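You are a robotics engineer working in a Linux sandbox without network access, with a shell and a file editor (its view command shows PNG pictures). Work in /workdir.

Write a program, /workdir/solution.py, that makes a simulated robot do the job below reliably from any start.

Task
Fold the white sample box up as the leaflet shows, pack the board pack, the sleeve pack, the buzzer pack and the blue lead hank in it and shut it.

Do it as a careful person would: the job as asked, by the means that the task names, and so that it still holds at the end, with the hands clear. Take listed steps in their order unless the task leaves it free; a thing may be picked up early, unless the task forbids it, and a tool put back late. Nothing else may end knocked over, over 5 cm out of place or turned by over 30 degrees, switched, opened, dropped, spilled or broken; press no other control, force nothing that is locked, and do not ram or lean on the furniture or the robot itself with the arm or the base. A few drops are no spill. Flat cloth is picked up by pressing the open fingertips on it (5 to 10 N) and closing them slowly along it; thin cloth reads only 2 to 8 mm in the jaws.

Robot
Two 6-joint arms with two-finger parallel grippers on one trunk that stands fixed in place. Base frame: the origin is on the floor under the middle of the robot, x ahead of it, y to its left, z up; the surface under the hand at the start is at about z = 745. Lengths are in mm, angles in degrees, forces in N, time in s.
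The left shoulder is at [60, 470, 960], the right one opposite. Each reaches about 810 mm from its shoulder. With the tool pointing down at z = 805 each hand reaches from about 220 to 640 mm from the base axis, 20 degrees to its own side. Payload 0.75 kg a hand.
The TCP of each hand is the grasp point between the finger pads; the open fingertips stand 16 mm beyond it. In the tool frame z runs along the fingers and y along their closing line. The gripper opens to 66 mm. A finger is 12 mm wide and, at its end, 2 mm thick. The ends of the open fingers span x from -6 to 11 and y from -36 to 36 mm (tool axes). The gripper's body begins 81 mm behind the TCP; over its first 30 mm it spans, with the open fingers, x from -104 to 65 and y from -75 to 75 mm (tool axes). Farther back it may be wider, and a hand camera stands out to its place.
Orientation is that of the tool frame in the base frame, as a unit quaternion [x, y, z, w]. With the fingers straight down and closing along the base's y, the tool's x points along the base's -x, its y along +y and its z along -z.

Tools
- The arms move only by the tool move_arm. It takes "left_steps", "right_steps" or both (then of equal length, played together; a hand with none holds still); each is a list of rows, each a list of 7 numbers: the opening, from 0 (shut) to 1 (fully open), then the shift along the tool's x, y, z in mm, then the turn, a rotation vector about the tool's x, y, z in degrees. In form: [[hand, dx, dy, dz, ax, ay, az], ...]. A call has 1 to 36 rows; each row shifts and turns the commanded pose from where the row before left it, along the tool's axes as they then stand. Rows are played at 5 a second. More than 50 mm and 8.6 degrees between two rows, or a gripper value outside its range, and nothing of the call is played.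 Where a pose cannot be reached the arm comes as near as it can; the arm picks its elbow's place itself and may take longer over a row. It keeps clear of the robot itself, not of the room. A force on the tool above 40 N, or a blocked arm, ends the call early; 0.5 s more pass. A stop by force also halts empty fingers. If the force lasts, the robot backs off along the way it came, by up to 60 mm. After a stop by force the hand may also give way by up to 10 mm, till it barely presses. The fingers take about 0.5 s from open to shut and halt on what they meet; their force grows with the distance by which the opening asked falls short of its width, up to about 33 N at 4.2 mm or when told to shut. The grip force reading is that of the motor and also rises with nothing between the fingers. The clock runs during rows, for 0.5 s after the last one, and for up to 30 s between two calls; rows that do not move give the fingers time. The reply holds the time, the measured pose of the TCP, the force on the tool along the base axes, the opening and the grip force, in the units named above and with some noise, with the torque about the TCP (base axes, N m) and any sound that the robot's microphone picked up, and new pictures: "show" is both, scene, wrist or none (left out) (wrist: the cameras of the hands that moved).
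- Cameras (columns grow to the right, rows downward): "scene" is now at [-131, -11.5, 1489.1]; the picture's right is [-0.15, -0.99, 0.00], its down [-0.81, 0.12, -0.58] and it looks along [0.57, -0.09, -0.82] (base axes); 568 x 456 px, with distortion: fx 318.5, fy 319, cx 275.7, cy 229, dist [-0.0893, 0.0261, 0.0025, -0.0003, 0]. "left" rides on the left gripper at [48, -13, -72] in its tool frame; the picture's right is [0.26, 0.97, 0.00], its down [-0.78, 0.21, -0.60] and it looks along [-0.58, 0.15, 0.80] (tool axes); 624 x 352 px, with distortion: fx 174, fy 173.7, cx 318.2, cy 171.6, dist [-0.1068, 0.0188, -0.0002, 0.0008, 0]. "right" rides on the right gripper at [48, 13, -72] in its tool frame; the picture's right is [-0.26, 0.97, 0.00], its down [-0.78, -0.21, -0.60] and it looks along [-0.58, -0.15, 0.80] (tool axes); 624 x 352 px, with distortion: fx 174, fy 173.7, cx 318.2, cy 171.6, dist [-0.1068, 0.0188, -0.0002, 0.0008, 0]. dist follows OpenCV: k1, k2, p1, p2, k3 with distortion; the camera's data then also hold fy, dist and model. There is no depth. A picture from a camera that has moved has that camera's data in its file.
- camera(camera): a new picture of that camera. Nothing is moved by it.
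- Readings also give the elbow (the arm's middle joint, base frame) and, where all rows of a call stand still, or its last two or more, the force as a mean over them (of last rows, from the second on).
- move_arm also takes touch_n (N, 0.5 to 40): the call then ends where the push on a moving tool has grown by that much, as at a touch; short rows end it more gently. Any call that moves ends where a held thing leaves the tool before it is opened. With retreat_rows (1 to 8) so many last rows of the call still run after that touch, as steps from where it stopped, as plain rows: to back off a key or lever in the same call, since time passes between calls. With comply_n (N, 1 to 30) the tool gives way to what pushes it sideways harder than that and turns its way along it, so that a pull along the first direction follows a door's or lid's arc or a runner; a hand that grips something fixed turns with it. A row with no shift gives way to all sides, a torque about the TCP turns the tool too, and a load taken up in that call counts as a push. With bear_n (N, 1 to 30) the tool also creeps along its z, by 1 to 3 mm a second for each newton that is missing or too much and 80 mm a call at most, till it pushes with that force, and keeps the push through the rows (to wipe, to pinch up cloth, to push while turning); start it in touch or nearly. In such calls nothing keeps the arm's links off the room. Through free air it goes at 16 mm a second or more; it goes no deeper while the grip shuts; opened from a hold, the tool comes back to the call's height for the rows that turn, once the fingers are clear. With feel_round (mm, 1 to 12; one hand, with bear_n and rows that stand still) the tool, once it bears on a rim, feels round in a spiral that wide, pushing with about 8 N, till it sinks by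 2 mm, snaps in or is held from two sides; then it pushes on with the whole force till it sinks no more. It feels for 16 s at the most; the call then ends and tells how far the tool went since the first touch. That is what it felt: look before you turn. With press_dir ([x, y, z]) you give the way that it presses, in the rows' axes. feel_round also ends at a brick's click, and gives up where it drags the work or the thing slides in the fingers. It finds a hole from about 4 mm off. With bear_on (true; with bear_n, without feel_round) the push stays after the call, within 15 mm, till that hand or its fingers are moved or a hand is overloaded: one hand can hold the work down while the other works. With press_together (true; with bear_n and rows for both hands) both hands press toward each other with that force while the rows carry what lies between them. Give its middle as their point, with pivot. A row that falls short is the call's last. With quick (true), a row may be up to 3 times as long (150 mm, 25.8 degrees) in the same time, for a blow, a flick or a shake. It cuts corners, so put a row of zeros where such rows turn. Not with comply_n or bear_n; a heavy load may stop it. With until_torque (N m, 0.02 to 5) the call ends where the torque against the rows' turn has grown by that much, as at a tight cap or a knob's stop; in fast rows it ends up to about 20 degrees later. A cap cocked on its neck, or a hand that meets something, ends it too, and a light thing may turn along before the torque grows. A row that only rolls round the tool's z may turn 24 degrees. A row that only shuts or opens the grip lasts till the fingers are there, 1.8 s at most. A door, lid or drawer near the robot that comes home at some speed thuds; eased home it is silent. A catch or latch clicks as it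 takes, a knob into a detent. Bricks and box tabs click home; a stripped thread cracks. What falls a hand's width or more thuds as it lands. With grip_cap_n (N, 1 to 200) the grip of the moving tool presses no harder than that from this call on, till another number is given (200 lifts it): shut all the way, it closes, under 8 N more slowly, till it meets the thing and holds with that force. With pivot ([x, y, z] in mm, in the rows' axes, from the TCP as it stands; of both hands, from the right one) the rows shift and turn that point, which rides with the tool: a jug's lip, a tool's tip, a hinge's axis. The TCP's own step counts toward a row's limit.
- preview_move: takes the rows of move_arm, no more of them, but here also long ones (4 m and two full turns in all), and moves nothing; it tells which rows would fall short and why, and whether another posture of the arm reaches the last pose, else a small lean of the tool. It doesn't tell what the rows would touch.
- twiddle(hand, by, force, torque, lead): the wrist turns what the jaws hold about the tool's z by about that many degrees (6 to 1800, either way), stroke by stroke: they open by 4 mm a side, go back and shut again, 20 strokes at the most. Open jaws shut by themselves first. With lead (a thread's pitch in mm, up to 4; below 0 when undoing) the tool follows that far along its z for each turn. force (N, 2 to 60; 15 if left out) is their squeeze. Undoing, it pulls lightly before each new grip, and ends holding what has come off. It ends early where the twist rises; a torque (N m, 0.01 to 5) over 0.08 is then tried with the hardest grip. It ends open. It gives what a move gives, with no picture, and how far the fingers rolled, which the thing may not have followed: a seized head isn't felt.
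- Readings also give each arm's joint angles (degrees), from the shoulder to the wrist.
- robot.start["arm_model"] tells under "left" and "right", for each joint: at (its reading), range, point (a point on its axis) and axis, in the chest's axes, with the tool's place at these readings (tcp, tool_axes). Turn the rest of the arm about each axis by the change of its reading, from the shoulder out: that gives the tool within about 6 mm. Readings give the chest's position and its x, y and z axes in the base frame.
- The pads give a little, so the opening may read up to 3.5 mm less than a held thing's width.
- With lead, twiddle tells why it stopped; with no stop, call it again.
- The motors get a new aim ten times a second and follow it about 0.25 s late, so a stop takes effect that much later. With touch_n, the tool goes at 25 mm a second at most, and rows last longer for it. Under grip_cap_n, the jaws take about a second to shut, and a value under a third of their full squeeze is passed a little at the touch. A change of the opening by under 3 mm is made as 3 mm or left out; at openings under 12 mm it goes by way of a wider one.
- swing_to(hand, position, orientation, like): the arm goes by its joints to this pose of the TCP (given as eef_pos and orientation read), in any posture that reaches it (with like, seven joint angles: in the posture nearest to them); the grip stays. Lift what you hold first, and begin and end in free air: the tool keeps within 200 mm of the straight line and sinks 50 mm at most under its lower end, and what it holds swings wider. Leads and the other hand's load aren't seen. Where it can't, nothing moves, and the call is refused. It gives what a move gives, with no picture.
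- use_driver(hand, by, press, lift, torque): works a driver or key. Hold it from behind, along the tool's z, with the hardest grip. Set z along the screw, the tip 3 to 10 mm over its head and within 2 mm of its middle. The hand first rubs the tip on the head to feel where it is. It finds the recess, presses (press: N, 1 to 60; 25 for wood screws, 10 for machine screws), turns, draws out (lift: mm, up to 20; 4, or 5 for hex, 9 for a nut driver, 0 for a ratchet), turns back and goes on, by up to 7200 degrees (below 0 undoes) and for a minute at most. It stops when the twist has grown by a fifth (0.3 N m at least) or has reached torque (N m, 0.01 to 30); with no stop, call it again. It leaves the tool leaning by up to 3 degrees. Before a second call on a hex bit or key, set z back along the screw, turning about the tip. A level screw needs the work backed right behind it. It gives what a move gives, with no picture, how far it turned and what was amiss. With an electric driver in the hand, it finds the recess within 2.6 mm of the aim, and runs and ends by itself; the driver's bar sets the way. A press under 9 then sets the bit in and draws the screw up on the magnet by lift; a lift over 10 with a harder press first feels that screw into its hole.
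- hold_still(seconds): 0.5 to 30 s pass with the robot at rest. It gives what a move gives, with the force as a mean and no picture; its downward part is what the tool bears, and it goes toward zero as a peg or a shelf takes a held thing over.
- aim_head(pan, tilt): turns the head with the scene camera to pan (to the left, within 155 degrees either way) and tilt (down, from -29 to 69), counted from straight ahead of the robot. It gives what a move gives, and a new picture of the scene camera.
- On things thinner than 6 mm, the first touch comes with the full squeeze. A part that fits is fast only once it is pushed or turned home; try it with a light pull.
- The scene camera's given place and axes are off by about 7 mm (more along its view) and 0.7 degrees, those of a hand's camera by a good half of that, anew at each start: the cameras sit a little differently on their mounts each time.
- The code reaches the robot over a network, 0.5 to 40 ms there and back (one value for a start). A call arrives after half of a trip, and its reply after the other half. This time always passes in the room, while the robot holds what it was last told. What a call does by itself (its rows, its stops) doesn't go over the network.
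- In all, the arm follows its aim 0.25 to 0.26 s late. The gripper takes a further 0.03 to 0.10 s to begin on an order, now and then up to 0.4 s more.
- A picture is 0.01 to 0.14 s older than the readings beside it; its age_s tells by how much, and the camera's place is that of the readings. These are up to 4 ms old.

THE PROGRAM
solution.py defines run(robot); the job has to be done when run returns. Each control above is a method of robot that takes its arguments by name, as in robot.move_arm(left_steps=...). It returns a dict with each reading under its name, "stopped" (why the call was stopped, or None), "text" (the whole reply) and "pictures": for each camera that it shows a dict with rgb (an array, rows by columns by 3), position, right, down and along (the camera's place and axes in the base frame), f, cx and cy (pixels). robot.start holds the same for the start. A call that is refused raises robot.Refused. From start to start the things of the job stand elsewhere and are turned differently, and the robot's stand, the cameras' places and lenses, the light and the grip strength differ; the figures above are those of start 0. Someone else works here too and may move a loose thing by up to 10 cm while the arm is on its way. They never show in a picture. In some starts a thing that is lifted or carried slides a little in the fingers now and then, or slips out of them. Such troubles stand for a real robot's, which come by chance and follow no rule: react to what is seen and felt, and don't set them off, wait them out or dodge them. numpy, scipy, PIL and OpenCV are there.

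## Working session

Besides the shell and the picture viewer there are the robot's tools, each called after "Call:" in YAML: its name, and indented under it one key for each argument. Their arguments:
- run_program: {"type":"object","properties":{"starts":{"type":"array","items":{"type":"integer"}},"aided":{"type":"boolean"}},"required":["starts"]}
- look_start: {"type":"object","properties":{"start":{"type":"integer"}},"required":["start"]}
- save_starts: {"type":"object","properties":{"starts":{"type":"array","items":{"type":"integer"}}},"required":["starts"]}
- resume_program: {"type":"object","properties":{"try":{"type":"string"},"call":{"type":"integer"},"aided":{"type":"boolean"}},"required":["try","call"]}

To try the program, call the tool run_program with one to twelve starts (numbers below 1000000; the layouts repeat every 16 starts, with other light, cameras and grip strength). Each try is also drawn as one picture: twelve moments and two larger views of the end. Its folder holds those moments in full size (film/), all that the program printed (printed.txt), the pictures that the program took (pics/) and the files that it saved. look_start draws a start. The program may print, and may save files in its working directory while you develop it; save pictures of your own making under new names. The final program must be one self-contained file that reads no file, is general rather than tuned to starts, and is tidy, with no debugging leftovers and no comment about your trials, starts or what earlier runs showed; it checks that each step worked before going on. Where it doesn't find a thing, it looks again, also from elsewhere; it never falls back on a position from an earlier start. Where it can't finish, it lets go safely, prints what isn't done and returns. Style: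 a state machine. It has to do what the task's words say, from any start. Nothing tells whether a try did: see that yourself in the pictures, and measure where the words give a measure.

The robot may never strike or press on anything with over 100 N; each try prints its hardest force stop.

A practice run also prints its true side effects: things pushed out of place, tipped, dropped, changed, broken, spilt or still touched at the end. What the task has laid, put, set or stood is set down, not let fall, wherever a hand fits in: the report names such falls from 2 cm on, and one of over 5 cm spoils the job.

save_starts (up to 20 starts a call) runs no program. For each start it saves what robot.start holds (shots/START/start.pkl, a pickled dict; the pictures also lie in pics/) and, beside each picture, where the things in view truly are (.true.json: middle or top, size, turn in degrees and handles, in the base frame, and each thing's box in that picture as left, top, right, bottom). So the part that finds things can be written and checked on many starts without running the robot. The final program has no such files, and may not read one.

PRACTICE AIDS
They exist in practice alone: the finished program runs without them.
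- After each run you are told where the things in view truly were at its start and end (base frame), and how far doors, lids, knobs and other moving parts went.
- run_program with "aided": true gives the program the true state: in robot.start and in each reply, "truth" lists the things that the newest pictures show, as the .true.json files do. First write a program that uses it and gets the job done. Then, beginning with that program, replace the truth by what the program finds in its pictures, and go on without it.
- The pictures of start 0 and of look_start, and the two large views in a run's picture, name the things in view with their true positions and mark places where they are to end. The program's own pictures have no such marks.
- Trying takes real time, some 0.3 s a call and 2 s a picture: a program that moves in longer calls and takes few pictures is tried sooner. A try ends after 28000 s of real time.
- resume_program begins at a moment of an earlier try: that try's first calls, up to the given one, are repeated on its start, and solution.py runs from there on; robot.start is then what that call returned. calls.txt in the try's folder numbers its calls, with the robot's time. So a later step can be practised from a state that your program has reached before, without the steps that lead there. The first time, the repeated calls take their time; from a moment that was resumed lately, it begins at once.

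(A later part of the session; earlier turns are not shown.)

```bash
cd /workdir && cat src/c_motion.py src/d_bench.py
```

```text
# ---------------------------------------------------------------- moving the soft arms

TCP, TIP, JAW = V(0, 0, 0), V(0, 0, 16), 66.0
SAG = rad([0, .114, .101, .124, .327, 0])           # per N m of weight
PLAY = rad([.156, .467, .183, .136, .203, .167])    # by which friction holds a joint back
PLAY_LOADED = rad([0, .08, .069, .175, .021, 0])    # more of it, per N m of load
STIFFNESS = V(70, 265, 227, 78, 37, 10)             # N m / rad

# A way puts the point `tip` of the tool at `point`; what it leaves out stays as it was.
Way = namedtuple('Way', 'point axes opening push tip', defaults=(None,) * 5)
Step = namedtuple('Step', 'q opening push tip')


def dwell(rows, **change):
    return [Way(**change)] + [Way()] * (rows - 1)


class Frame(namedtuple('Frame', 'axes origin')):
    """A frame in which ways are laid out."""

    def point(self, *local):
        return self.origin + self.axes @ V(*local)

    def local(self, point):
        return (point - self.origin) @ self.axes

    def way(self, point=None, axes=None, opening=None, push=None, tip=None):
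        return Way(None if point is None else self.point(*point), None if axes is None else self.axes @ axes,
                   opening, None if push is None else self.axes @ (push * np.ones(3)), tip)


class Arm:
    """An arm's state, and the rows that take it along a way in spite of its sag and friction."""

    def __init__(self, hand, belief, reply):
        self.hand, self.belief = hand, belief
        self.read(reply)
        self.goal = Step(self.q, JAW, np.zeros(3), TIP)
        self.lean, self.command, self.doubt = np.zeros(6), self.aim(self.goal, 0), 1.0

    def read(self, reply):
        self.q = read_joints(reply, self.hand)
        self.opening = reply[self.hand + '_opening']

    def pose(self, q, tip=TIP):
        p, R = forward(self.hand, q + self.belief[self.hand + ' joints'])
        return p + R @ tip, R

    def where(self, tip=TIP):
        return self.pose(self.q, tip)[0]

    def lag(self):
        """From where the working point is to where it should be."""
        return self.pose(self.goal.q, self.goal.tip)[0] - self.where(self.goal.tip)

    def solve(self, point, axes, tip=TIP, near=None):
        """The joint readings that put `tip` at a point, or None."""
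        error = self.belief[self.hand + ' joints']
        q = inverse(self.hand, point - axes @ tip, axes, near)
        return None if q is None or (q - error < LOW).any() or (q - error > HIGH).any() else q - error

    def reaches(self, point, axes, tip=TIP):
        q = self.solve(point, axes, tip)
        return q is not None and q[2] > rad(28) and q[1] < rad(66) and np.abs(q[3:]).max() < rad(165)

    def eased(self, point, axes, tip=TIP):
        """The axes, leant away from the shoulder as little as brings the point within easy reach."""
        across = unit(np.cross(point - shoulder(self.hand), EZ))
        for lean in rad(np.arange(0, 80, 3)):
            if self.reaches(point, turn(across * lean) @ axes, tip):
                return turn(across * lean) @ axes
        raise Trouble(f'the {self.hand} arm does not reach {np.round(point)}')

    def withdrawn(self, distance):
        """The way back along the fingers, leant if the arm would not reach otherwise."""
        p, R = self.pose(self.goal.q)
        point = p - distance * R[:, 2]
        return Way(point, self.eased(point, R) if self.solve(point, R, TIP, self.goal.q) is None else R)

    def give(self, step):
        """How far the joints yield under a step's push."""
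        p, R, points, axes = chain(self.hand, step.q)
        return np.cross(axes, p + R @ step.tip - points) @ step.push * 1e-3 / STIFFNESS

    def aim(self, step, lean):
        """The pose to command so that the arm comes to rest at a step, pushing as it says."""
        _, R, points, axes = chain(self.hand, step.q)
        weight = np.zeros(6)
        for mass, centre, n in ((1.0, (points[0] + points[2]) / 2, 2), (0.9, (points[2] + points[3]) / 2, 4),
                                (0.9, points[3] + R[:, 2] * 90, 6)):
            weight[:n] += 9.81e-3 * mass * (np.cross(centre - points[:n], -EZ) * axes[:n]).sum(1)
        give = self.give(step)
        friction = PLAY + PLAY_LOADED * np.abs(weight - give * STIFFNESS)
        return forward(self.hand, step.q - SAG * weight + friction * lean + give)

    def rows(self, steps):
        rows = []
        for step in steps:
            self.lean = np.clip(self.lean + (step.q - self.goal.q + 0.4 * self.give(step)) / rad(0.06), -1, 1)
            self.goal = step
            (p0, R0), (p1, R1) = self.command, self.aim(step, self.lean)
            shift, twist = R0.T @ (p1 - p0), rotvec(R0.T @ R1)
            k = min(1, 49.5 / (norm(shift) + 1e-9), rad(8.5) / (norm(twist) + 1e-9))
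            rows.append(np.r_[np.clip(step.opening / JAW, 0, 1), k * shift, deg(k * twist)].tolist())
            self.command = p0 + R0 @ shift * k, R0 @ turn(twist * k)
        return rows

    def learn(self, gain):
        """At rest in free air: infer from where the arm is what command it is following."""
        (p0, R0), (p1, R1) = self.command, self.aim(self.goal._replace(q=self.q), self.lean)
        self.command = p0 + gain * (p1 - p0), R0 @ turn(gain * rotvec(R0.T @ R1))

    def halt(self, settled):
        """A move has ended early. Unless the arm has settled since, its command is the pose that it reads."""
        self.goal, self.doubt = self.goal._replace(q=self.q, push=np.zeros(3)), 1.0
        self.command = self.aim(self.goal, self.lean) if settled else forward(self.hand, self.q)

    def line(self, ways, pace=20.0, swing=5.0, start=None):
        """Steps along straight lines through the ways, of at most `pace` mm and `swing` degrees."""
        last, steps = start or self.goal, []
        for way in ways:
            tip = way.tip if way.tip is not None else last.tip if way.point is None else TIP
            p, R = self.pose(last.q, tip)
            point = p if way.point is None else way.point
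            twist = np.zeros(3) if way.axes is None else rotvec(R.T @ way.axes)
            opening = last.opening if way.opening is None else way.opening
            push, before = last.push if way.push is None else way.push * np.ones(3), last.push
            n = int(max(1, np.ceil(norm(point - p) / pace - 0.01), np.ceil(deg(norm(twist)) / swing - 0.01)))
            for k in np.arange(1, n + 1) / n:
                q = last.q if way.point is None else self.solve(p + (point - p) * k, R @ turn(twist * k), tip, last.q)
                if q is None or np.abs(q - last.q).max() > rad(40):
                    raise Trouble(f'the {self.hand} arm does not reach {np.round(point)}')
                last = Step(q, opening, before + (push - before) * k, tip)
                steps.append(last)
        return steps

    def follows(self, ways):
        """Whether the arm can go through the ways once it is at the first."""
        q = self.solve(ways[0].point, ways[0].axes)
        with contextlib.suppress(Trouble):
            return q is not None and bool(self.line(ways, start=self.goal._replace(q=q)))
        return False

    def swing(self, q, opening, last, floor):
        """Steps straight through joint space, raised wherever the fingertips would pass under `floor`."""
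        poses = [self.pose(last.q + (q - last.q) * k) for k in np.linspace(0, 1, 13)]
        need = [max(norm(b[0] - a[0]) / 36, deg(norm(rotvec(a[1].T @ b[1]))) / 7.2) for a, b in zip(poses, poses[1:])]
        n = int(max(1, np.ceil(12 * max(need)), np.ceil(np.abs(q - last.q).max() / rad(10))))
        floor, steps = min(floor, poses[0][0][2], poses[-1][0][2]), []
        for k in np.arange(1, n + 1) / n:
            between = last.q + (q - last.q) * k
            p, R = self.pose(between)
            raised = self.solve(p + EZ * max(0, floor - p[2]), R, TIP, between)
            steps.append(Step(between if raised is None else raised, opening, np.zeros(3), TIP))
        return steps

    def route(self, way, height):
        """Steps up to a height over the table, across, and down to a way."""
        tip, steps = TIP if way.tip is None else way.tip, []
        p, R = self.pose(self.goal.q)
        if p[2] < TABLE + height - 5:
            up = V(*p[:2], TABLE + height)
            steps = self.line([Way(up, self.eased(up, R), push=0)])
        last, top = ([self.goal] + steps)[-1], V(*way.point[:2], max(way.point[2], TABLE + height))
        q = self.solve(top, self.eased(top, way.axes, tip), tip)
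        steps += self.swing(q, last.opening if way.opening is None else way.opening, last, TABLE + height)
        return steps + self.line([way], start=steps[-1])


class Rig:
    """Both arms and the cameras."""

    def __init__(self, robot):
        self.robot, self.belief = robot, Belief()
        self.arms = {hand: Arm(hand, self.belief, robot.start) for hand in SIDE}
        self.left, self.right = self.arms.values()
        self.tints = {camera: np.ones(TINTS.shape) for camera in CAMERAS}
        self.heard = ''

    def call(self, control, **arguments):
        try:
            reply = getattr(self.robot, control)(**arguments)
        except self.robot.Refused as refusal:
            raise Trouble(f'{control} was refused: {refusal}') from None
        self.heard += str(reply.get('heard') or '')
        return reply

    def take(self, reply):
        for arm in self.arms.values():
            arm.read(reply)
        return reply

    def play(self, plans, free=False, **options):
        """Play steps, given for one arm or both; `free` says that they end touching nothing."""
        n = max(map(len, plans.values()))
        plans = {arm: [steps[(i * len(steps) - 1) // n] for i in range(1, n + 1)] for arm, steps in plans.items()}
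        for i in range(0, n, 36):
            rows = {arm.hand + '_steps': arm.rows(steps[i:i + 36]) for arm, steps in plans.items()}
            reply = self.take(self.call('move_arm', **rows, **options))
            stopped, short = reply['stopped'], [reply[key] for key in reply if 'out of reach' in key]
            if stopped or short:
                for arm in self.arms.values() if stopped else plans:
                    arm.halt(settled=not stopped or (arm in plans and 'force' in stopped))
                raise Trouble(f'a move ended early: {stopped or short[0]}')
        for arm in plans if free else ():
            arm.learn(arm.doubt)
            arm.doubt = max(0.3, arm.doubt / (1 + arm.doubt))

    def move(self, arm, *ways, pace=20.0, swing=5.0, **options):
        self.play({arm: arm.line(ways, pace, swing)}, **options)

    def travel(self, arm, way, height=80, **options):
        self.play({arm: arm.route(way, height)}, free=True, **options)

    def park(self, *arms, height=110):
        """Take arms out of the head camera's view of the table."""
        self.play({arm: arm.route(Way(V(290, 430 * SIDE[arm.hand], 960), DOWN, JAW), height) for arm in arms},
                  free=True, grip_cap_n=200)

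    def wait(self, seconds):
        self.take(self.call('hold_still', seconds=seconds))

    def look(self, name, aim=None):
        """A new picture; with `aim`, the head is first turned to that pan and tilt."""
        reply = self.call('camera', camera=name) if aim is None else self.call('aim_head', pan=aim[0], tilt=aim[1])
        return View(name, reply['pictures'][name], self.arms[name].q if name in SIDE else None, self.tints[name])

# ---------------------------------------------------------------- finding and handling the things

# Calibration poses about a target: along and across the line from the shoulder, height, the two leans, spin.
CALIBRATION = [(0, 0, 140, 0, 0, 130), (50, 10, 80, .5, 0, -40), (-50, 0, 80, .25, -.35, 85),
               (0, 40, 80, .1, .35, 180), (40, -50, 80, .45, -.25, -120)]
HEAD_AIMS = [(5, 52), (22, 48), (-12, 48), (5, 62)]


class Bench(Rig):
    """The rig with what it knows of the table, the box and the packs."""

    def __init__(self, robot):
        super().__init__(robot)
        self.holding = {}       # arm: the part of the box that it holds
        self.spots = {}         # pack: where it lies on the table
        self.packed = {}        # pack: where it lies in the box, in the box's frame
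        self.load = None        # the pack in the right hand, and its frame at the fingertips

    @property
    def table(self):
        return self.belief.table

    @property
    def loose(self):
        return [pack for pack in PACKS if pack not in self.packed]

    @property
    def box(self):
        """The frame on the table under the middle of the box's floor."""
        x, y, yaw, rise = self.belief['box'][:4]
        return Frame(rz(yaw), V(x, y, TABLE + rise))

    def panel(self, name, pitch=0.0, angles=None):
        """The flat blank's frame as it rides on a panel, with the box tipped about its front edge."""
        R, t = (part[NUMBER[name]] for part in self.belief.frames(self.belief.bent(angles or {})))
        Q, edge = turn(self.box.axes[:, 0] * rad(pitch)), self.box.point(0, -80.5, 0)
        return Frame(Q @ R, edge + Q @ (t - edge))

    @property
    def headroom(self):
        """The height at which fingertips pass over all of the box."""
        return max(80, self.belief.rim()[:, 2].max() - TABLE + 35)

    def sight(self, camera, moved=None, guesses=({},), turns=40, aim=None):
        """Fit the box to a new picture, from each guess at its creases; search if it is not where it was."""
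        view, belief = self.look(camera, aim), self.belief
        belief.loosen((3 if self.holding else 6) if moved is None else moved)
        for name in set().union(*guesses):
            belief.bend(name, belief.angle(name), 7)
        guesses, turns = [belief.bent(guess) for guess in guesses], rad(np.arange(-turns, turns + 1, 5))
        fit = best_of([belief.fit(view, guess) for guess in guesses])
        if not (fit.sure if camera == 'scene' else fit.sound):
            fit = best_of([fit] + [belief.search(view, guess, turns) for guess in guesses])
        if fit.sound:
            belief.adopt(fit)
        return view if fit.sound else None

    def locate(self, *cameras, **options):
        """Find the box with the first of the cameras that shows it."""
        for camera in cameras:
            view = self.sight(camera, **options)
            if view:
                return view
        raise Trouble('the box is not seen')

    def overview(self, **options):
        """Find the box with the head camera, turning the head if need be."""
        for aim in HEAD_AIMS:
            view = self.sight('scene', aim=aim, **options)
            if view:
                return view
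        raise Trouble('the box is not seen')

    def approach(self, arm, way, height=80, **options):
        """Go to a way that is clear of the box, and look from there."""
        aimed = self.box.origin
        self.travel(arm, way, height)
        self.locate(arm.hand, 'scene', **options)
        if norm(self.box.origin - aimed) > 20:
            raise Trouble('the box has moved')

    def calibrate_arm(self, arm, target):
        """Learn an arm's joint errors and its camera's mount from views of the blank."""
        belief, out = self.belief, unit((target - shoulder(arm.hand)) * [1, 1, 0])
        across, used = np.cross(EZ, out) * SIDE[arm.hand], 0
        for along, aside, height, lean, tilt, spin in CALIBRATION:
            point = target + along * out + aside * across + height * EZ
            axes = tool(lean * out + tilt * across - EZ, x=np.cos(rad(spin)) * out + np.sin(rad(spin)) * across)
            self.travel(arm, Way(point, arm.eased(point, axes), JAW), height=75)
            view, guesses = self.look(arm.hand), np.tile(belief.x, (3, 1))
            guesses[:, belief.at[arm.hand + ' joints'][3]] += rad([0, -4, 4])
            fit = max((belief.fit(view, guess) for guess in guesses[:1 if used else 3]), key=lambda f: f.merit)
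            if fit.sound:
                belief.adopt(fit)
                used += 1
        if used < 4:
            raise Trouble(f'the {arm.hand} camera does not show the blank')

    def carry(self, arm, x, y, yaw=0.0):
        """Slide the box, which the arm grips, to a place."""
        box, (p, R) = self.box, arm.pose(arm.goal.q)
        there = Frame(rz(rad(yaw)), V(x, y, box.origin[2]))
        self.move(arm, there.way(box.local(p), box.axes.T @ R), pace=12, swing=3)
        self.belief.x[self.belief.at['place']] = x, y, rad(yaw)
        self.belief.loosen(2)

    def grip(self, arm, low, high, what, rows=5, **options):
        """Shut the jaws, and check that they hold something of the right thickness."""
        self.move(arm, *dwell(rows, opening=0), **options)
        if not low < arm.opening < high:
            raise Trouble(f'the {arm.hand} hand missed {what}')

    # ------------------------------------------------------------ packs

    def find_packs(self, view, packs):
        """Note where some packs show on the table."""
        near, right, foot, _ = self.table
        for pack in sorted(packs, key=lambda pack: pack is SLEEVE):
            taken = [spot.point for other, spot in self.spots.items() if other is not pack]
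            spot = find_on_table(self.belief, view, pack, (near, right), (foot + 90, 400), 2.5, taken)
            if spot:
                self.spots[pack] = spot

    def find_inside(self, pack):
        """Where the right hand's camera shows a pack in the box, or None."""
        view = self.sight('right') or self.look('right')
        return find_in_box(self.belief, view, pack, [self.box.point(*spot.point) for spot in self.packed.values()])

    def find_again(self, pack, spot, trust):
        """Where the right hand's camera shows a pack near a spot, or None."""
        if spot.point[2] > TABLE:
            return self.find_inside(pack)
        return find_on_table(self.belief, self.look('right'), pack, spot.point[:2] - 45, spot.point[:2] + 45, 1.5,
                             [other.point for other in self.spots.values()], trust)

    def seek(self, pack):
        """Look for a pack with the head camera, then with the right hand's camera from several places."""
        self.spots.pop(pack, None)
        self.park(self.right)
        self.find_packs(self.look('scene'), self.loose)
        for x, y in ((360, -260), (460, -200), (460, -70), (360, -120)):
            if pack not in self.spots:
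                point = V(x, y, TABLE + 150)
                self.travel(self.right, Way(point, self.right.eased(point, DOWN), JAW), height=150)
                self.find_packs(self.look('right'), [pack])
        if pack not in self.spots:
            raise Trouble(f'the {pack.name} is not found')

    def over(self, spot, height):
        """The way with the right hand's jaws across a pack."""
        along = V(np.cos(spot.yaw), np.sin(spot.yaw), 0)
        axes = tool(-EZ, x=-along if along @ (1, 0.3, 0) > 0 else along)
        point = spot.point + height * EZ
        return Way(point, self.right.eased(point, axes))

    def in_reach(self, spot):
        return norm((spot.point - shoulder('right'))[:2]) < 610

    def drag(self, pack):
        """Press on a pack that lies too far off and draw it nearer."""
        arm, spot = self.right, self.spots[pack]
        off = (spot.point - shoulder('right')) * [1, 1, 0]
        back = unit(-unit(off) - 0.3 * EY)
        start = spot.point + 6 * back + pack.height * EZ
        end = start + back * (norm(off) - 555)
        tip = V(6, 0, 16)
        axes = arm.eased(start, tool(-EZ - 0.4 * back, x=back), tip)
        self.move(arm, Way(start + 12 * EZ, axes, 22, tip=tip), free=True)
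        self.move(arm, Way(start, tip=tip), *dwell(2, push=-6 * EZ), Way(push=2 * back - 6 * EZ), Way(end, tip=tip),
                  Way(push=0), Way(end + 30 * EZ, tip=tip), pace=8)
        self.spots[pack] = spot._replace(point=spot.point + end - start)

    def grasp(self, pack, spot):
        """Go down on a pack and grip it across its width; if that fails, open and rise again."""
        arm, way = self.right, self.over(spot, 4)
        by_the_box = np.abs(self.box.local(spot.point)[:2]).max() < 140
        rise, opening = (58, pack.width + 12) if by_the_box else (32, JAW)
        way = way._replace(point=way.point + EZ * abs(way.axes[2, 1]) * pack.width / 2, opening=opening)
        self.travel(arm, way._replace(point=way.point + rise * EZ), height=rise + 4)
        self.move(arm, way, Way(), pace=10)
        if arm.lag()[2] > -8:
            self.move(arm, *dwell(6, opening=0), grip_cap_n=20)
            if abs(arm.opening - pack.width + 1.5) < 6:
                p, R = arm.pose(arm.q)
                self.load = pack, Frame(R.T @ rz(spot.yaw), R.T @ (spot.point - p))
                return True
        self.move(arm, *dwell(4, opening=opening), Way(way.point + 66 * EZ))
        return False

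    def pick(self, pack):
        """Find a pack from close by, draw it nearer if need be, and grip it.

        The hand's shade may hide a rim's colour, so that is not insisted on once a second look has borne the place out.
        """
        arm = self.right
        for attempt, height in enumerate((85, 85, 85, 110, 85, 110, 85, 110)):
            if pack not in self.spots:
                self.seek(pack)
            spot = self.spots.pop(pack)
            above, out = self.over(spot, height), unit((spot.point - shoulder('right')) * [1, 1, 0])
            axes = above.axes if self.in_reach(spot) else arm.eased(above.point, tool(0.4 * out - EZ, x=-out))
            self.travel(arm, Way(above.point, axes, JAW), height=85)
            seen = self.find_again(pack, spot, 0.55 if attempt else 0)
            if not seen:
                continue
            self.spots[pack] = seen
            if norm(seen.point - spot.point) > 22:
                continue
            if not self.in_reach(seen):
                self.drag(pack)
                continue
            if self.grasp(pack, seen):
                del self.spots[pack]
                return
        raise Trouble(f'the {pack.name} cannot be picked up')

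    def over_place(self, point, yaw, height):
        """The way that has the gripped pack at a height over a place."""
        (pack, held), arm = self.load, self.right
        R, tip = arm.pose(arm.goal.q)[1], TIP + held.origin
        lengthwise = rz(yaw) if (R @ held.axes)[:, 0] @ rz(yaw)[:, 0] > 0 else rz(yaw + np.pi)
        axes = arm.eased(point, lengthwise @ held.axes.T, tip)
        tilt = np.abs((axes @ held.axes)[2, :2]) @ (pack.length / 2, pack.width / 2)
        return Way(point + EZ * (height + tilt), axes, tip=tip)

    def hover(self, point, yaw, height):
        """Lift the gripped pack and carry it over a place."""
        pack, way, p = self.load[0], self.over_place(point, yaw, height), self.right.pose(self.right.goal.q)[0]
        self.move(self.right, Way(V(*p[:2], point[2] + height + 4)), way, Way(), swing=6)
        if self.right.opening < pack.width - 10:
            raise Trouble(f'the {pack.name} slipped out')

    def set_down(self, point, yaw, height):
        """Set the gripped pack down on a place, let go of it and rise to a height."""
        arm, pack, way = self.right, self.load[0], self.over_place(point, yaw, 0)
        self.move(arm, way._replace(point=way.point + 12 * EZ), Way(), pace=12)
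        self.move(arm, way._replace(point=way.point + arm.lag() * [1, 1, 0]), Way(push=-2 * EZ), Way(), pace=5)
        self.load = None
        self.move(arm, *dwell(4, opening=pack.width + 7, push=0), way._replace(point=way.point + height * EZ),
                  pace=12, grip_cap_n=200)

    def put_aside(self, height):
        pack, place = self.load[0], self.free_place()
        self.hover(place, 0, height)
        self.set_down(place, 0, 36)
        self.spots[pack] = Spot(place, 0.0)

    def free_place(self):
        """A place on the right of the table, clear of the other packs."""
        near, right, _, _ = self.table
        places = grid((max(near + 50, 300), max(right + 42, -380)), (min(near + 270, 540), -175), 5).reshape(-1, 3)
        room = np.min([np.full(len(places), 95)] + [norm(places - s.point, axis=1) for s in self.spots.values()], 0)
        return places[np.argmax(room - 0.05 * norm(places - (350, -300, TABLE), axis=1))]
```

```bash
cd /workdir && sed -n 1,400p src/e_job.py
```

```text
# ---------------------------------------------------------------- the job

STATES = {
    'survey': 'finding the box', 'calibrate': 'finding the box', 'clear': 'making room',
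    'sides': 'sides up', 'square': 'sides up', 'ears': 'ears in', 'front': 'front wall up',
    'roll': 'inner wall into its slots', 'lock': 'inner wall into its slots', 'back': 'back wall up',
    'wings': 'wings in', 'flap': 'flap in', 'seat': 'inner wall pressed home', 'fill': 'packing',
    'shut': 'lid shut', 'inspect': 'lid shut',
}
MOST_TRIES = 8
HALF = {-1: 'left', 1: 'right'}                     # the box's left half lies toward the robot
END = {-1: 'front', 1: 'back'}
WINGS = {'left wing', 'right wing'}
STROKES = [(11, 17, 4), (13, 18, 6), (9, 17, 3), (15, 19, 8)]      # squeeze, push down, push inward (N)
BERTHS = {BOARD: (32, 30), SLEEVE: (-37, 30), BUZZER: (37, -25), HANK: (-33, -25)}


def angles_of(crease, *angles):
    """Guesses at a crease, after the one that it is as believed."""
    return [{}] + [{crease: angle} for angle in angles]


LOCKED = {'front': 89.6, 'top': 79, 'inner': 101}
FRONTS = [{}, LOCKED] + [dict(zip(LOCKED, shape)) for shape in (
    (0, 0, 0), (35, 0, 0), (48, 42, 5), (48, 40, 55), (0, 30, 0), (0, 65, 0))]
BACKS = [{}] + [{'back': back, 'lid': lid} for back, lid in ((0, 0), (20, 10), (37, 25), (60, 50))]
SHUT = {'back': 89, 'lid': 92, 'flap': 88}
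LIDS = [{}, SHUT] + [dict(zip(SHUT, shape)) for shape in ((35, 25, 55), (47, 42, 65), (62, 50, 65), (85, 70, 75))]
DOUBTS = {'front': FRONTS, 'roll': FRONTS, 'lock': FRONTS, 'back': BACKS, 'shut': LIDS, 'inspect': LIDS}


class Pinch:
    """The left hand astride the crease of side `s`, one fingertip on the floor and the other outside."""

    LENGTH = 51.5

    def __init__(self, bench, s):
        self.bench, self.arm, self.s = bench, bench.left, s
        self.lean = max((0.15, -0.15, 0.3, -0.3, 0.45, -0.45), key=lambda lean: min(40, self.free_roll(lean)))
        self.most = self.free_roll(self.lean)
        if self.most < 20:
            raise Trouble(f'the left arm does not reach the {HALF[s]} side')

    def free_roll(self, lean):
        """How far the hand can roll if it leans so along the crease."""
        self.lean = lean
        for roll in range(0, 56, 4):
            point, axes, _, _, tip = self.way(5, 0, roll, 3)
            if not self.arm.reaches(point, axes, tip) or self.arm.solve(point, axes, tip)[4] < rad(20):
                return roll - 4
        return 52

    def tip(self, gap):
        return V(6 * np.sign(self.lean), -self.s * gap / 2, 16)

    def way(self, inset, height, roll, gap, asked=None, down=0, inward=0):
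        """The hand rolled about its inner fingertip, which is `inset` from the crease."""
        axes = turn(-self.s * rad(roll) * EY) @ tool((0, -self.lean, -1), y=EX)
        point = self.s * (86.5 - inset), 10, CARD + height + 2 * np.sin(rad(max(0, roll)))
        return self.bench.box.way(point, axes, gap if asked is None else asked, (-self.s * inward, 0, -down),
                                  self.tip(gap))

    def follow(self, inset):
        """The box has gone with the inner fingertip."""
        belief = self.bench.belief
        shift = self.arm.where(self.tip(self.arm.opening)) - self.way(inset, 0, 0, 0).point
        belief.x[belief.at['place'][:2]] += shift[:2]

    def stroke(self, angle, squeeze, down, inward):
        """Pinch the side between its edge and the floor, and roll the hand to bend it up."""
        move, arm, way = self.bench.move, self.arm, self.way
        reach, rise = self.LENGTH * np.cos(angle), self.LENGTH * np.sin(angle)
        inset, asked = JAW - reach - 4, reach - 8
        move(arm, way(inset, 12, -2.6, JAW), Way(), free=True)
        move(arm, way(inset, 0, -2.6, JAW), way(inset, 0, -2.6, JAW, JAW, down),
             *[way(inset + 1, 0, -2.6, 62, asked, down, inward)] * 7, pace=4, grip_cap_n=squeeze)
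        inset = arm.opening - reach
        self.follow(inset)
        rolls = np.r_[-2, -1.2, 0, 2, np.linspace(5, self.most, 11)]
        across = np.minimum(self.LENGTH, inset * np.sin(rad(rolls)) + rise)
        gaps = inset * np.cos(rad(rolls)) + np.sqrt(self.LENGTH ** 2 - across ** 2)
        move(arm, *[way(inset + min(3, k / 4), 0, roll, gap, asked, down - max(0, k - 8) * 0.7, inward)
                    for k, (roll, gap) in enumerate(zip(rolls, gaps))], pace=8, swing=6.5)
        wide = min(JAW, arm.opening + 4)
        move(arm, way(inset, 1, self.most, wide), way(inset, 5, self.most, wide), way(6, 8, self.most - 7, JAW),
             way(6, 14, 10, JAW), pace=8, swing=6.5)

    def fold_over(self):
        """Shut the jaws on the side, which stands it up, and twist it inward and back."""
        move, arm, way = self.bench.move, self.arm, self.way
        move(arm, way(10, 12, -2, JAW), Way(), free=True)
        move(arm, way(10, 0, -2, JAW), way(10, 0, -2, JAW, JAW, 7), pace=4)
        move(arm, *[way(2 + 8 * gap / JAW, 0, 0, gap, gap - 3, 7) for gap in np.linspace(60, 3, 10)], *dwell(3),
             pace=8, grip_cap_n=25)
        if not 0.8 < arm.opening < 5:
            raise Trouble(f'the left hand missed the {HALF[self.s]} side')
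        self.follow(2)
        move(arm, way(2, 0, min(47, self.most), 3, 0, 7))
        self.bench.wait(4)
        move(arm, way(2, 0, 0, 3, 0, 4), way(2, 3, 0, 3, 0), grip_cap_n=200)


def leaning(angle):
    """Tool axes with the jaws closing across the front wall, and the fingers leant toward the lid."""
    return tool((0, np.sin(rad(angle)), -np.cos(rad(angle))), x=-EX)


class Job(Bench):
    """The job's states. Each gives the name of the next one, or raises Trouble and is begun anew."""

    def __init__(self, robot):
        super().__init__(robot)
        self.done, self.tries = set(), Counter()

    @property
    def work_x(self):
        return np.clip(self.table.near + 75, 378, 410)

    @property
    def lid_slope(self):
        """The lid's angle to the floor: 0 on the flat blank, 180 when shut."""
        return self.belief.angle('back') + self.belief.angle('lid')

    def survey(self):
        self.park(self.left, self.right)
        self.belief.suppose(self.belief.at['place'], (420, 150, 0), (30, 30, 0.2))
        self.belief.table = find_table(self.belief, self.overview(turns=180))
        return 'calibrate'

    def calibrate(self):
        self.belief.forget()
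        self.overview(moved=0, turns=180)
        x, y = self.belief['place'][:2]
        x = np.clip(x, 340, self.table.foot - 200)
        for arm, target in ((self.left, V(x, np.clip(y, 100, 240), TABLE)),
                            (self.right, V(x, np.clip(y - 130, -40, 60), TABLE))):
            self.calibrate_arm(arm, target)
            self.park(arm)
        self.locate('scene', moved=0)
        self.belief.freeze()
        return 'clear'

    def clear(self):
        """Move the packs off the part of the table where the box is folded."""
        for _ in range(8):
            self.spots.clear()
            self.find_packs(self.overview(), PACKS)
            for pack in self.loose:
                if pack not in self.spots:
                    self.seek(pack)
            strays = [pack for pack, spot in self.spots.items() if spot.point[1] > -160]
            if not strays:
                return 'sides'
            for pack in sorted(strays, key=lambda pack: norm(self.spots[pack].point - shoulder('right'))):
                self.pick(pack)
                self.put_aside(28)
            self.park(self.right)
        raise Trouble('the packs stay in the way')

    # ------------------------------------------------------------ the two sides

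    def raise_side(self, s):
        """Bend a side up stroke by stroke, then grip it by its faces and fold it over. The grip stays.

        After trouble the strokes begin more gently, since in some postures their push comes near the force limit.
        """
        side, height = HALF[s] + ' side', 70
        self.tries[side] += 1
        for stroke in range(10):
            pinch, aimed = Pinch(self, s), self.box.origin
            self.travel(self.left, pinch.way(10, 55, 0, JAW), height=height)
            self.locate('left', 'scene', guesses=angles_of(side, 0, 15, 30, 50, 75))
            self.belief.bend(side, self.belief.angle(side))
            if norm(self.box.origin - aimed) > 20:
                continue
            if self.belief.angle(side) > 31:
                pinch.fold_over()
                return pinch
            squeeze, down, inward = STROKES[stroke // 2 % len(STROKES)]
            ease = np.clip(2.5 * (self.tries[side] - 1) - stroke // 2, 0, 6)
            pinch.stroke(rad(max(0, self.belief.angle(side))), squeeze, down - ease, inward)
            height = 0
        raise Trouble(f'the {side} does not come up')

    def side_room(self, s):
        """How much room the hand has at a side, before the robot's stand or the leaflet."""
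        x = self.box.point(s * 138, 10, 0)[0]
        return self.table.foot - 77 - x if s > 0 else x - max(247, self.table.near - 50)

    def x_for_side(self, s):
        """How far ahead the blank should lie for the hand to have room at a side."""
        near, _, foot, _ = self.table
        return max(near + 85, 392) if s < 0 else max(near + 75, min(385, foot - 215))

    def sides(self):
        self.locate('scene')
        flat = sorted((s for s in HALF if HALF[s] + ' side' not in self.done), key=self.side_room, reverse=True)
        for s in flat:
            pinch = self.raise_side(s)
            self.carry(self.left, self.work_x if s == flat[-1] else self.x_for_side(-s), 200)
            self.move(self.left, pinch.way(24, 3, 0, 52), *dwell(3), pinch.way(24, 75, 0, 52), pace=15)
            side = HALF[s] + ' side'
            self.belief.bend(side, 75)
            self.locate('left', 'scene', guesses=angles_of(side, 55, 30))
            if self.belief.angle(side) < 50:
                raise Trouble(f'the {side} does not stay up')
            self.belief.bend(side, self.belief.angle(side), 3)
            self.done.add(side)
        return 'square'

    # ------------------------------------------------------------ holding the box

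    def hold_side(self):
        """The left hand grips the side that faces the robot."""
        if self.holding.get(self.left) != 'side':
            self.approach(self.left, self.box.way((-88, 52, 74), tool((0, -.5, -1), x=EY), 44), self.headroom)
            self.move(self.left, self.box.way((-88, 28, 26)), pace=10)
            self.grip(self.left, 0.8, 5, 'the left side', grip_cap_n=200)
            self.move(self.left, self.box.way((-86.5, 28, 26)))
            self.holding[self.left] = 'side'

    def at_front(self, pitch=0.0, height=20, opening=None):
        return self.panel('floor', pitch).way((0, -75.7, height), tool((.2, 0, -1), x=-EX), opening)

    def hold_front(self):
        """The left hand lets go, and the right hand grips the finished front wall."""
        self.release(self.left)
        if self.holding.get(self.right) != 'front':
            self.approach(self.right, self.at_front(height=80, opening=40))
            self.move(self.right, self.at_front(), pace=12)
            self.grip(self.right, 6, 12, 'the front wall', grip_cap_n=200)
            self.holding[self.right] = 'front'

    def pin(self):
        """The right hand presses the blank's front end on the table."""
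        if self.holding.get(self.right) != 'end':
            self.bring(self.left, self.work_x, 200)
            self.approach(self.right, self.box.way((0, -195, 70), tool((.25, .8, -1), y=(1, -.2, 0)), 60))
            self.move(self.right, self.box.way((0, -180, 14)), Way(), free=True)
            self.move(self.right, self.box.way((0, -180, 5)), Way(push=-10 * EZ), pace=4)
            self.holding[self.right] = 'end'

    def release(self, arm):
        """Let go of the box and draw the hand back along its fingers."""
        if self.holding.pop(arm, None):
            self.move(arm, *dwell(4, opening=max(30, arm.opening), push=0), arm.withdrawn(55), pace=14)

    def bring(self, arm, x, y):
        """Find the box, and slide it to a place unless it is about there."""
        self.locate('scene', 'left', 'right')
        if norm(self.box.origin[:2] - (x, y)) > 22 or abs(self.belief['place'][2]) > rad(7):
            (self.hold_side if arm is self.left else self.hold_front)()
            self.carry(arm, x, y)
            self.locate('scene', arm.hand)
        self.release(arm)

    @contextlib.contextmanager
    def tipped(self, pitch):
        """While the right hand tips the box forward, which raises the lid's end to the left hand."""
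        ways = [self.at_front(angle) for angle in np.linspace(0, pitch, 7)]
        self.move(self.right, *ways)
        try:
            yield
        finally:
            self.release(self.left)
            if norm(self.right.pose(self.right.goal.q)[0] - ways[0].point) > 2:
                self.move(self.right, *ways[::-1])

    # ------------------------------------------------------------ squaring the sides, and the ears

    def push_over(self, s):
        """Lay a side over inward with one fingertip and keep it there, so that it springs back to upright."""
        arm, tip, hardest = self.left, V(0, s * JAW / 2, 16), 14 if s > 0 else 11

        def way(angle, force=0.0, toward=None):
            a, b, lean = rad(angle), rad(toward or angle), rad(13.8) * np.clip((angle - 70) / 50, 0, 1)
            point = s * (86.5 + 36 * np.cos(a) + 1.5 * np.sin(a)), 10, 1.5 + 36 * np.sin(a) - 1.5 * np.cos(a)
            return self.box.way(point, tool((s * np.sin(lean), -.1, -np.cos(lean)), y=EX), JAW,
                                force * V(-s * np.sin(b), 0, np.cos(b)), tip)

        above = self.box.way((s * 112, 10, 75), tool((0, -.1, -1), y=EX), JAW, 0, tip)
        self.approach(arm, above, 75)
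        self.move(arm, self.box.way((s * 122, 10, 55), tip=tip), self.box.way((s * 122, 10, 30), tip=tip), pace=12)
        self.move(arm, way(70), *[way(angle, angle / 35) for angle in range(80, 131, 10)], way(140, 5),
                  way(153, hardest - 4, 160), *[way(153, hardest, 165)] * 3, pace=6)
        self.wait(22)
        self.move(arm, *[way(angle) for angle in range(150, 79, -10)], above, pace=10)

    def square(self):
        self.pin()
        for s in (1, -1):
            side, ears = HALF[s] + ' side', [f'{HALF[s]} {end} ear' for end in END.values()]
            for _ in range(3):
                if self.belief.angle(side) < 86:
                    self.push_over(s)
                    self.belief.bend(side, 90, 5)
                    for ear in ears:
                        self.belief.bend(ear, -28, 12)
                    self.locate('left', 'scene', moved=10)
            if self.belief.angle(side) < 84:
                raise Trouble(f'the {side} does not stay upright')
        return 'ears'

    def fold_ear(self, s, e):
        """Grip an ear by its faces, twist it well past square about its upright crease, and feel that it stays."""
        arm, ear = self.left, f'{HALF[s]} {END[e]} ear'

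        def way(angle, height=28, opening=None):
            out = V(-s * np.sin(rad(angle)), e * np.cos(rad(angle)), 0)
            point = V(86.5 * s, 75.8 * e, height) + out * (37.5 + 5.5 * flip)
            return self.box.way(point, tool(-EZ, x=flip * out), opening)

        def felt(angle, height, opening):
            self.move(arm, way(angle, 62, opening), Way(), way(angle, height), *dwell(5, opening=0), pace=12, swing=8,
                      grip_cap_n=200)
            if 0.8 < arm.opening < 5:
                return True
            self.move(arm, *dwell(3, opening=opening), way(angle, 75))
            return False

        for flip in (-1, 1):
            if arm.follows([way(angle) for angle in range(-15, 156, 10)]):
                break
        else:
            raise Trouble(f'the left arm does not reach the {ear}')
        self.approach(arm, way(-10, 75, 56), 75)
        start = next((angle for angle in (-10, 65) if felt(angle, 28, 56)), None)
        if start is None:
            raise Trouble(f'the left hand missed the {ear}')
        self.move(arm, *[way(angle) for angle in np.linspace(start, 147, 21)], swing=8)
        self.wait(12)
        self.belief.bend(ear, 87.5, 1.5)
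        self.belief.bend(HALF[s] + ' side', 89.5, 1.5)
        self.move(arm, *[way(angle) for angle in np.linspace(147, 88, 9)], *dwell(3, opening=24), swing=8)
        if not felt(88, 40, 24):
            raise Trouble(f'the {ear} does not stay in')
        self.move(arm, *dwell(3, opening=20), way(88, 75))
        self.done.add(ear)

    def ears(self):
        self.pin()
        for e in (1, -1):
            for s in (1, -1):
                if f'{HALF[s]} {END[e]} ear' not in self.done:
                    self.fold_ear(s, e)
        self.release(self.right)
        return 'front'

    # ------------------------------------------------------------ the front wall

    def see_front(self, expected, *cameras):
        """How far up the front wall is."""
        self.locate(*cameras, guesses=[expected] + FRONTS[1:])
        return self.belief.angle('front')

    def scoop_front(self):
        """The left hand lifts the blank so that the right fingers get under its front end and push the wall up.

        The card buckles at a crease if it is pushed along its length, or if an ear rests on the wall. So the fingers
        begin on the arc of the card's end, and the left hand leans its side outward meanwhile.
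        """
        left, right = self.left, self.right
        self.carry(left, self.work_x, 130)
        self.approach(right, self.box.way((-10, -215, 60), leaning(40), 0))
        box, (p, R) = self.box, left.pose(left.goal.q)
        self.move(right, box.way((-10, -204, 14)), Way(), free=True)
        self.move(left, Way(p + 45 * EZ, turn(box.axes @ rad([-5, -3, 0])) @ R), pace=8)
        self.move(right, box.way((-10, -174, 9)), pace=8)
        self.play({right: right.line([box.way((-10, -167, 22))], pace=2.5),
                   left: left.line([Way(p, turn(box.axes @ rad([0, -3, 0])) @ R)], pace=4)})
        if left.lag()[2] < -9:
            raise Trouble('the box has slid in the left hand')
        self.move(right, box.way((-10, -157, 36)), box.way((-5, -140, 42)), box.way((0, -122, 42)),
                  box.way((10, -105, 40)), box.way((10, -83, 40), push=3 * EY), box.way((10, -200, 40), push=0),
                  box.way((10, -215, 95)), pace=8)
        self.move(left, Way(p, R))

    def draw_front(self):
        """Grip an inner wall that stands up from the flat front wall, and draw both upright."""
        arm, front, top, inner = self.right, *map(self.belief.angle, LOCKED)

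        def way(k, off=0.0, opening=None):
            angles = {'front': front + (88 - front) * k, 'top': top * (1 - k), 'inner': inner * (1 - k)}
            axes = leaning(np.clip(90 - sum(angles.values()), -20, 45))
            point = self.box.local(self.panel('inner', angles=angles).point(0, -165, 0))
            return self.box.way(point - off * axes[:, 2], axes, opening)

        self.carry(self.left, self.work_x, 60)
        self.approach(arm, way(0, 60, 44))
        self.move(arm, way(0), pace=12)
        self.grip(arm, 0.8, 5, 'the inner wall', grip_cap_n=200)
        self.move(arm, *[way(k) for k in np.linspace(0, 1, 19)], *dwell(5), way(0.8), way(0.6), way(0.4), pace=8)
        self.move(arm, *dwell(4, opening=50), way(0.4, 55), pace=12)

    def front(self):
        front, top, inner = map(self.belief.angle, LOCKED)
        if front < 20:
            self.hold_side()
            (self.draw_front if top + inner > 40 else self.scoop_front)()
```

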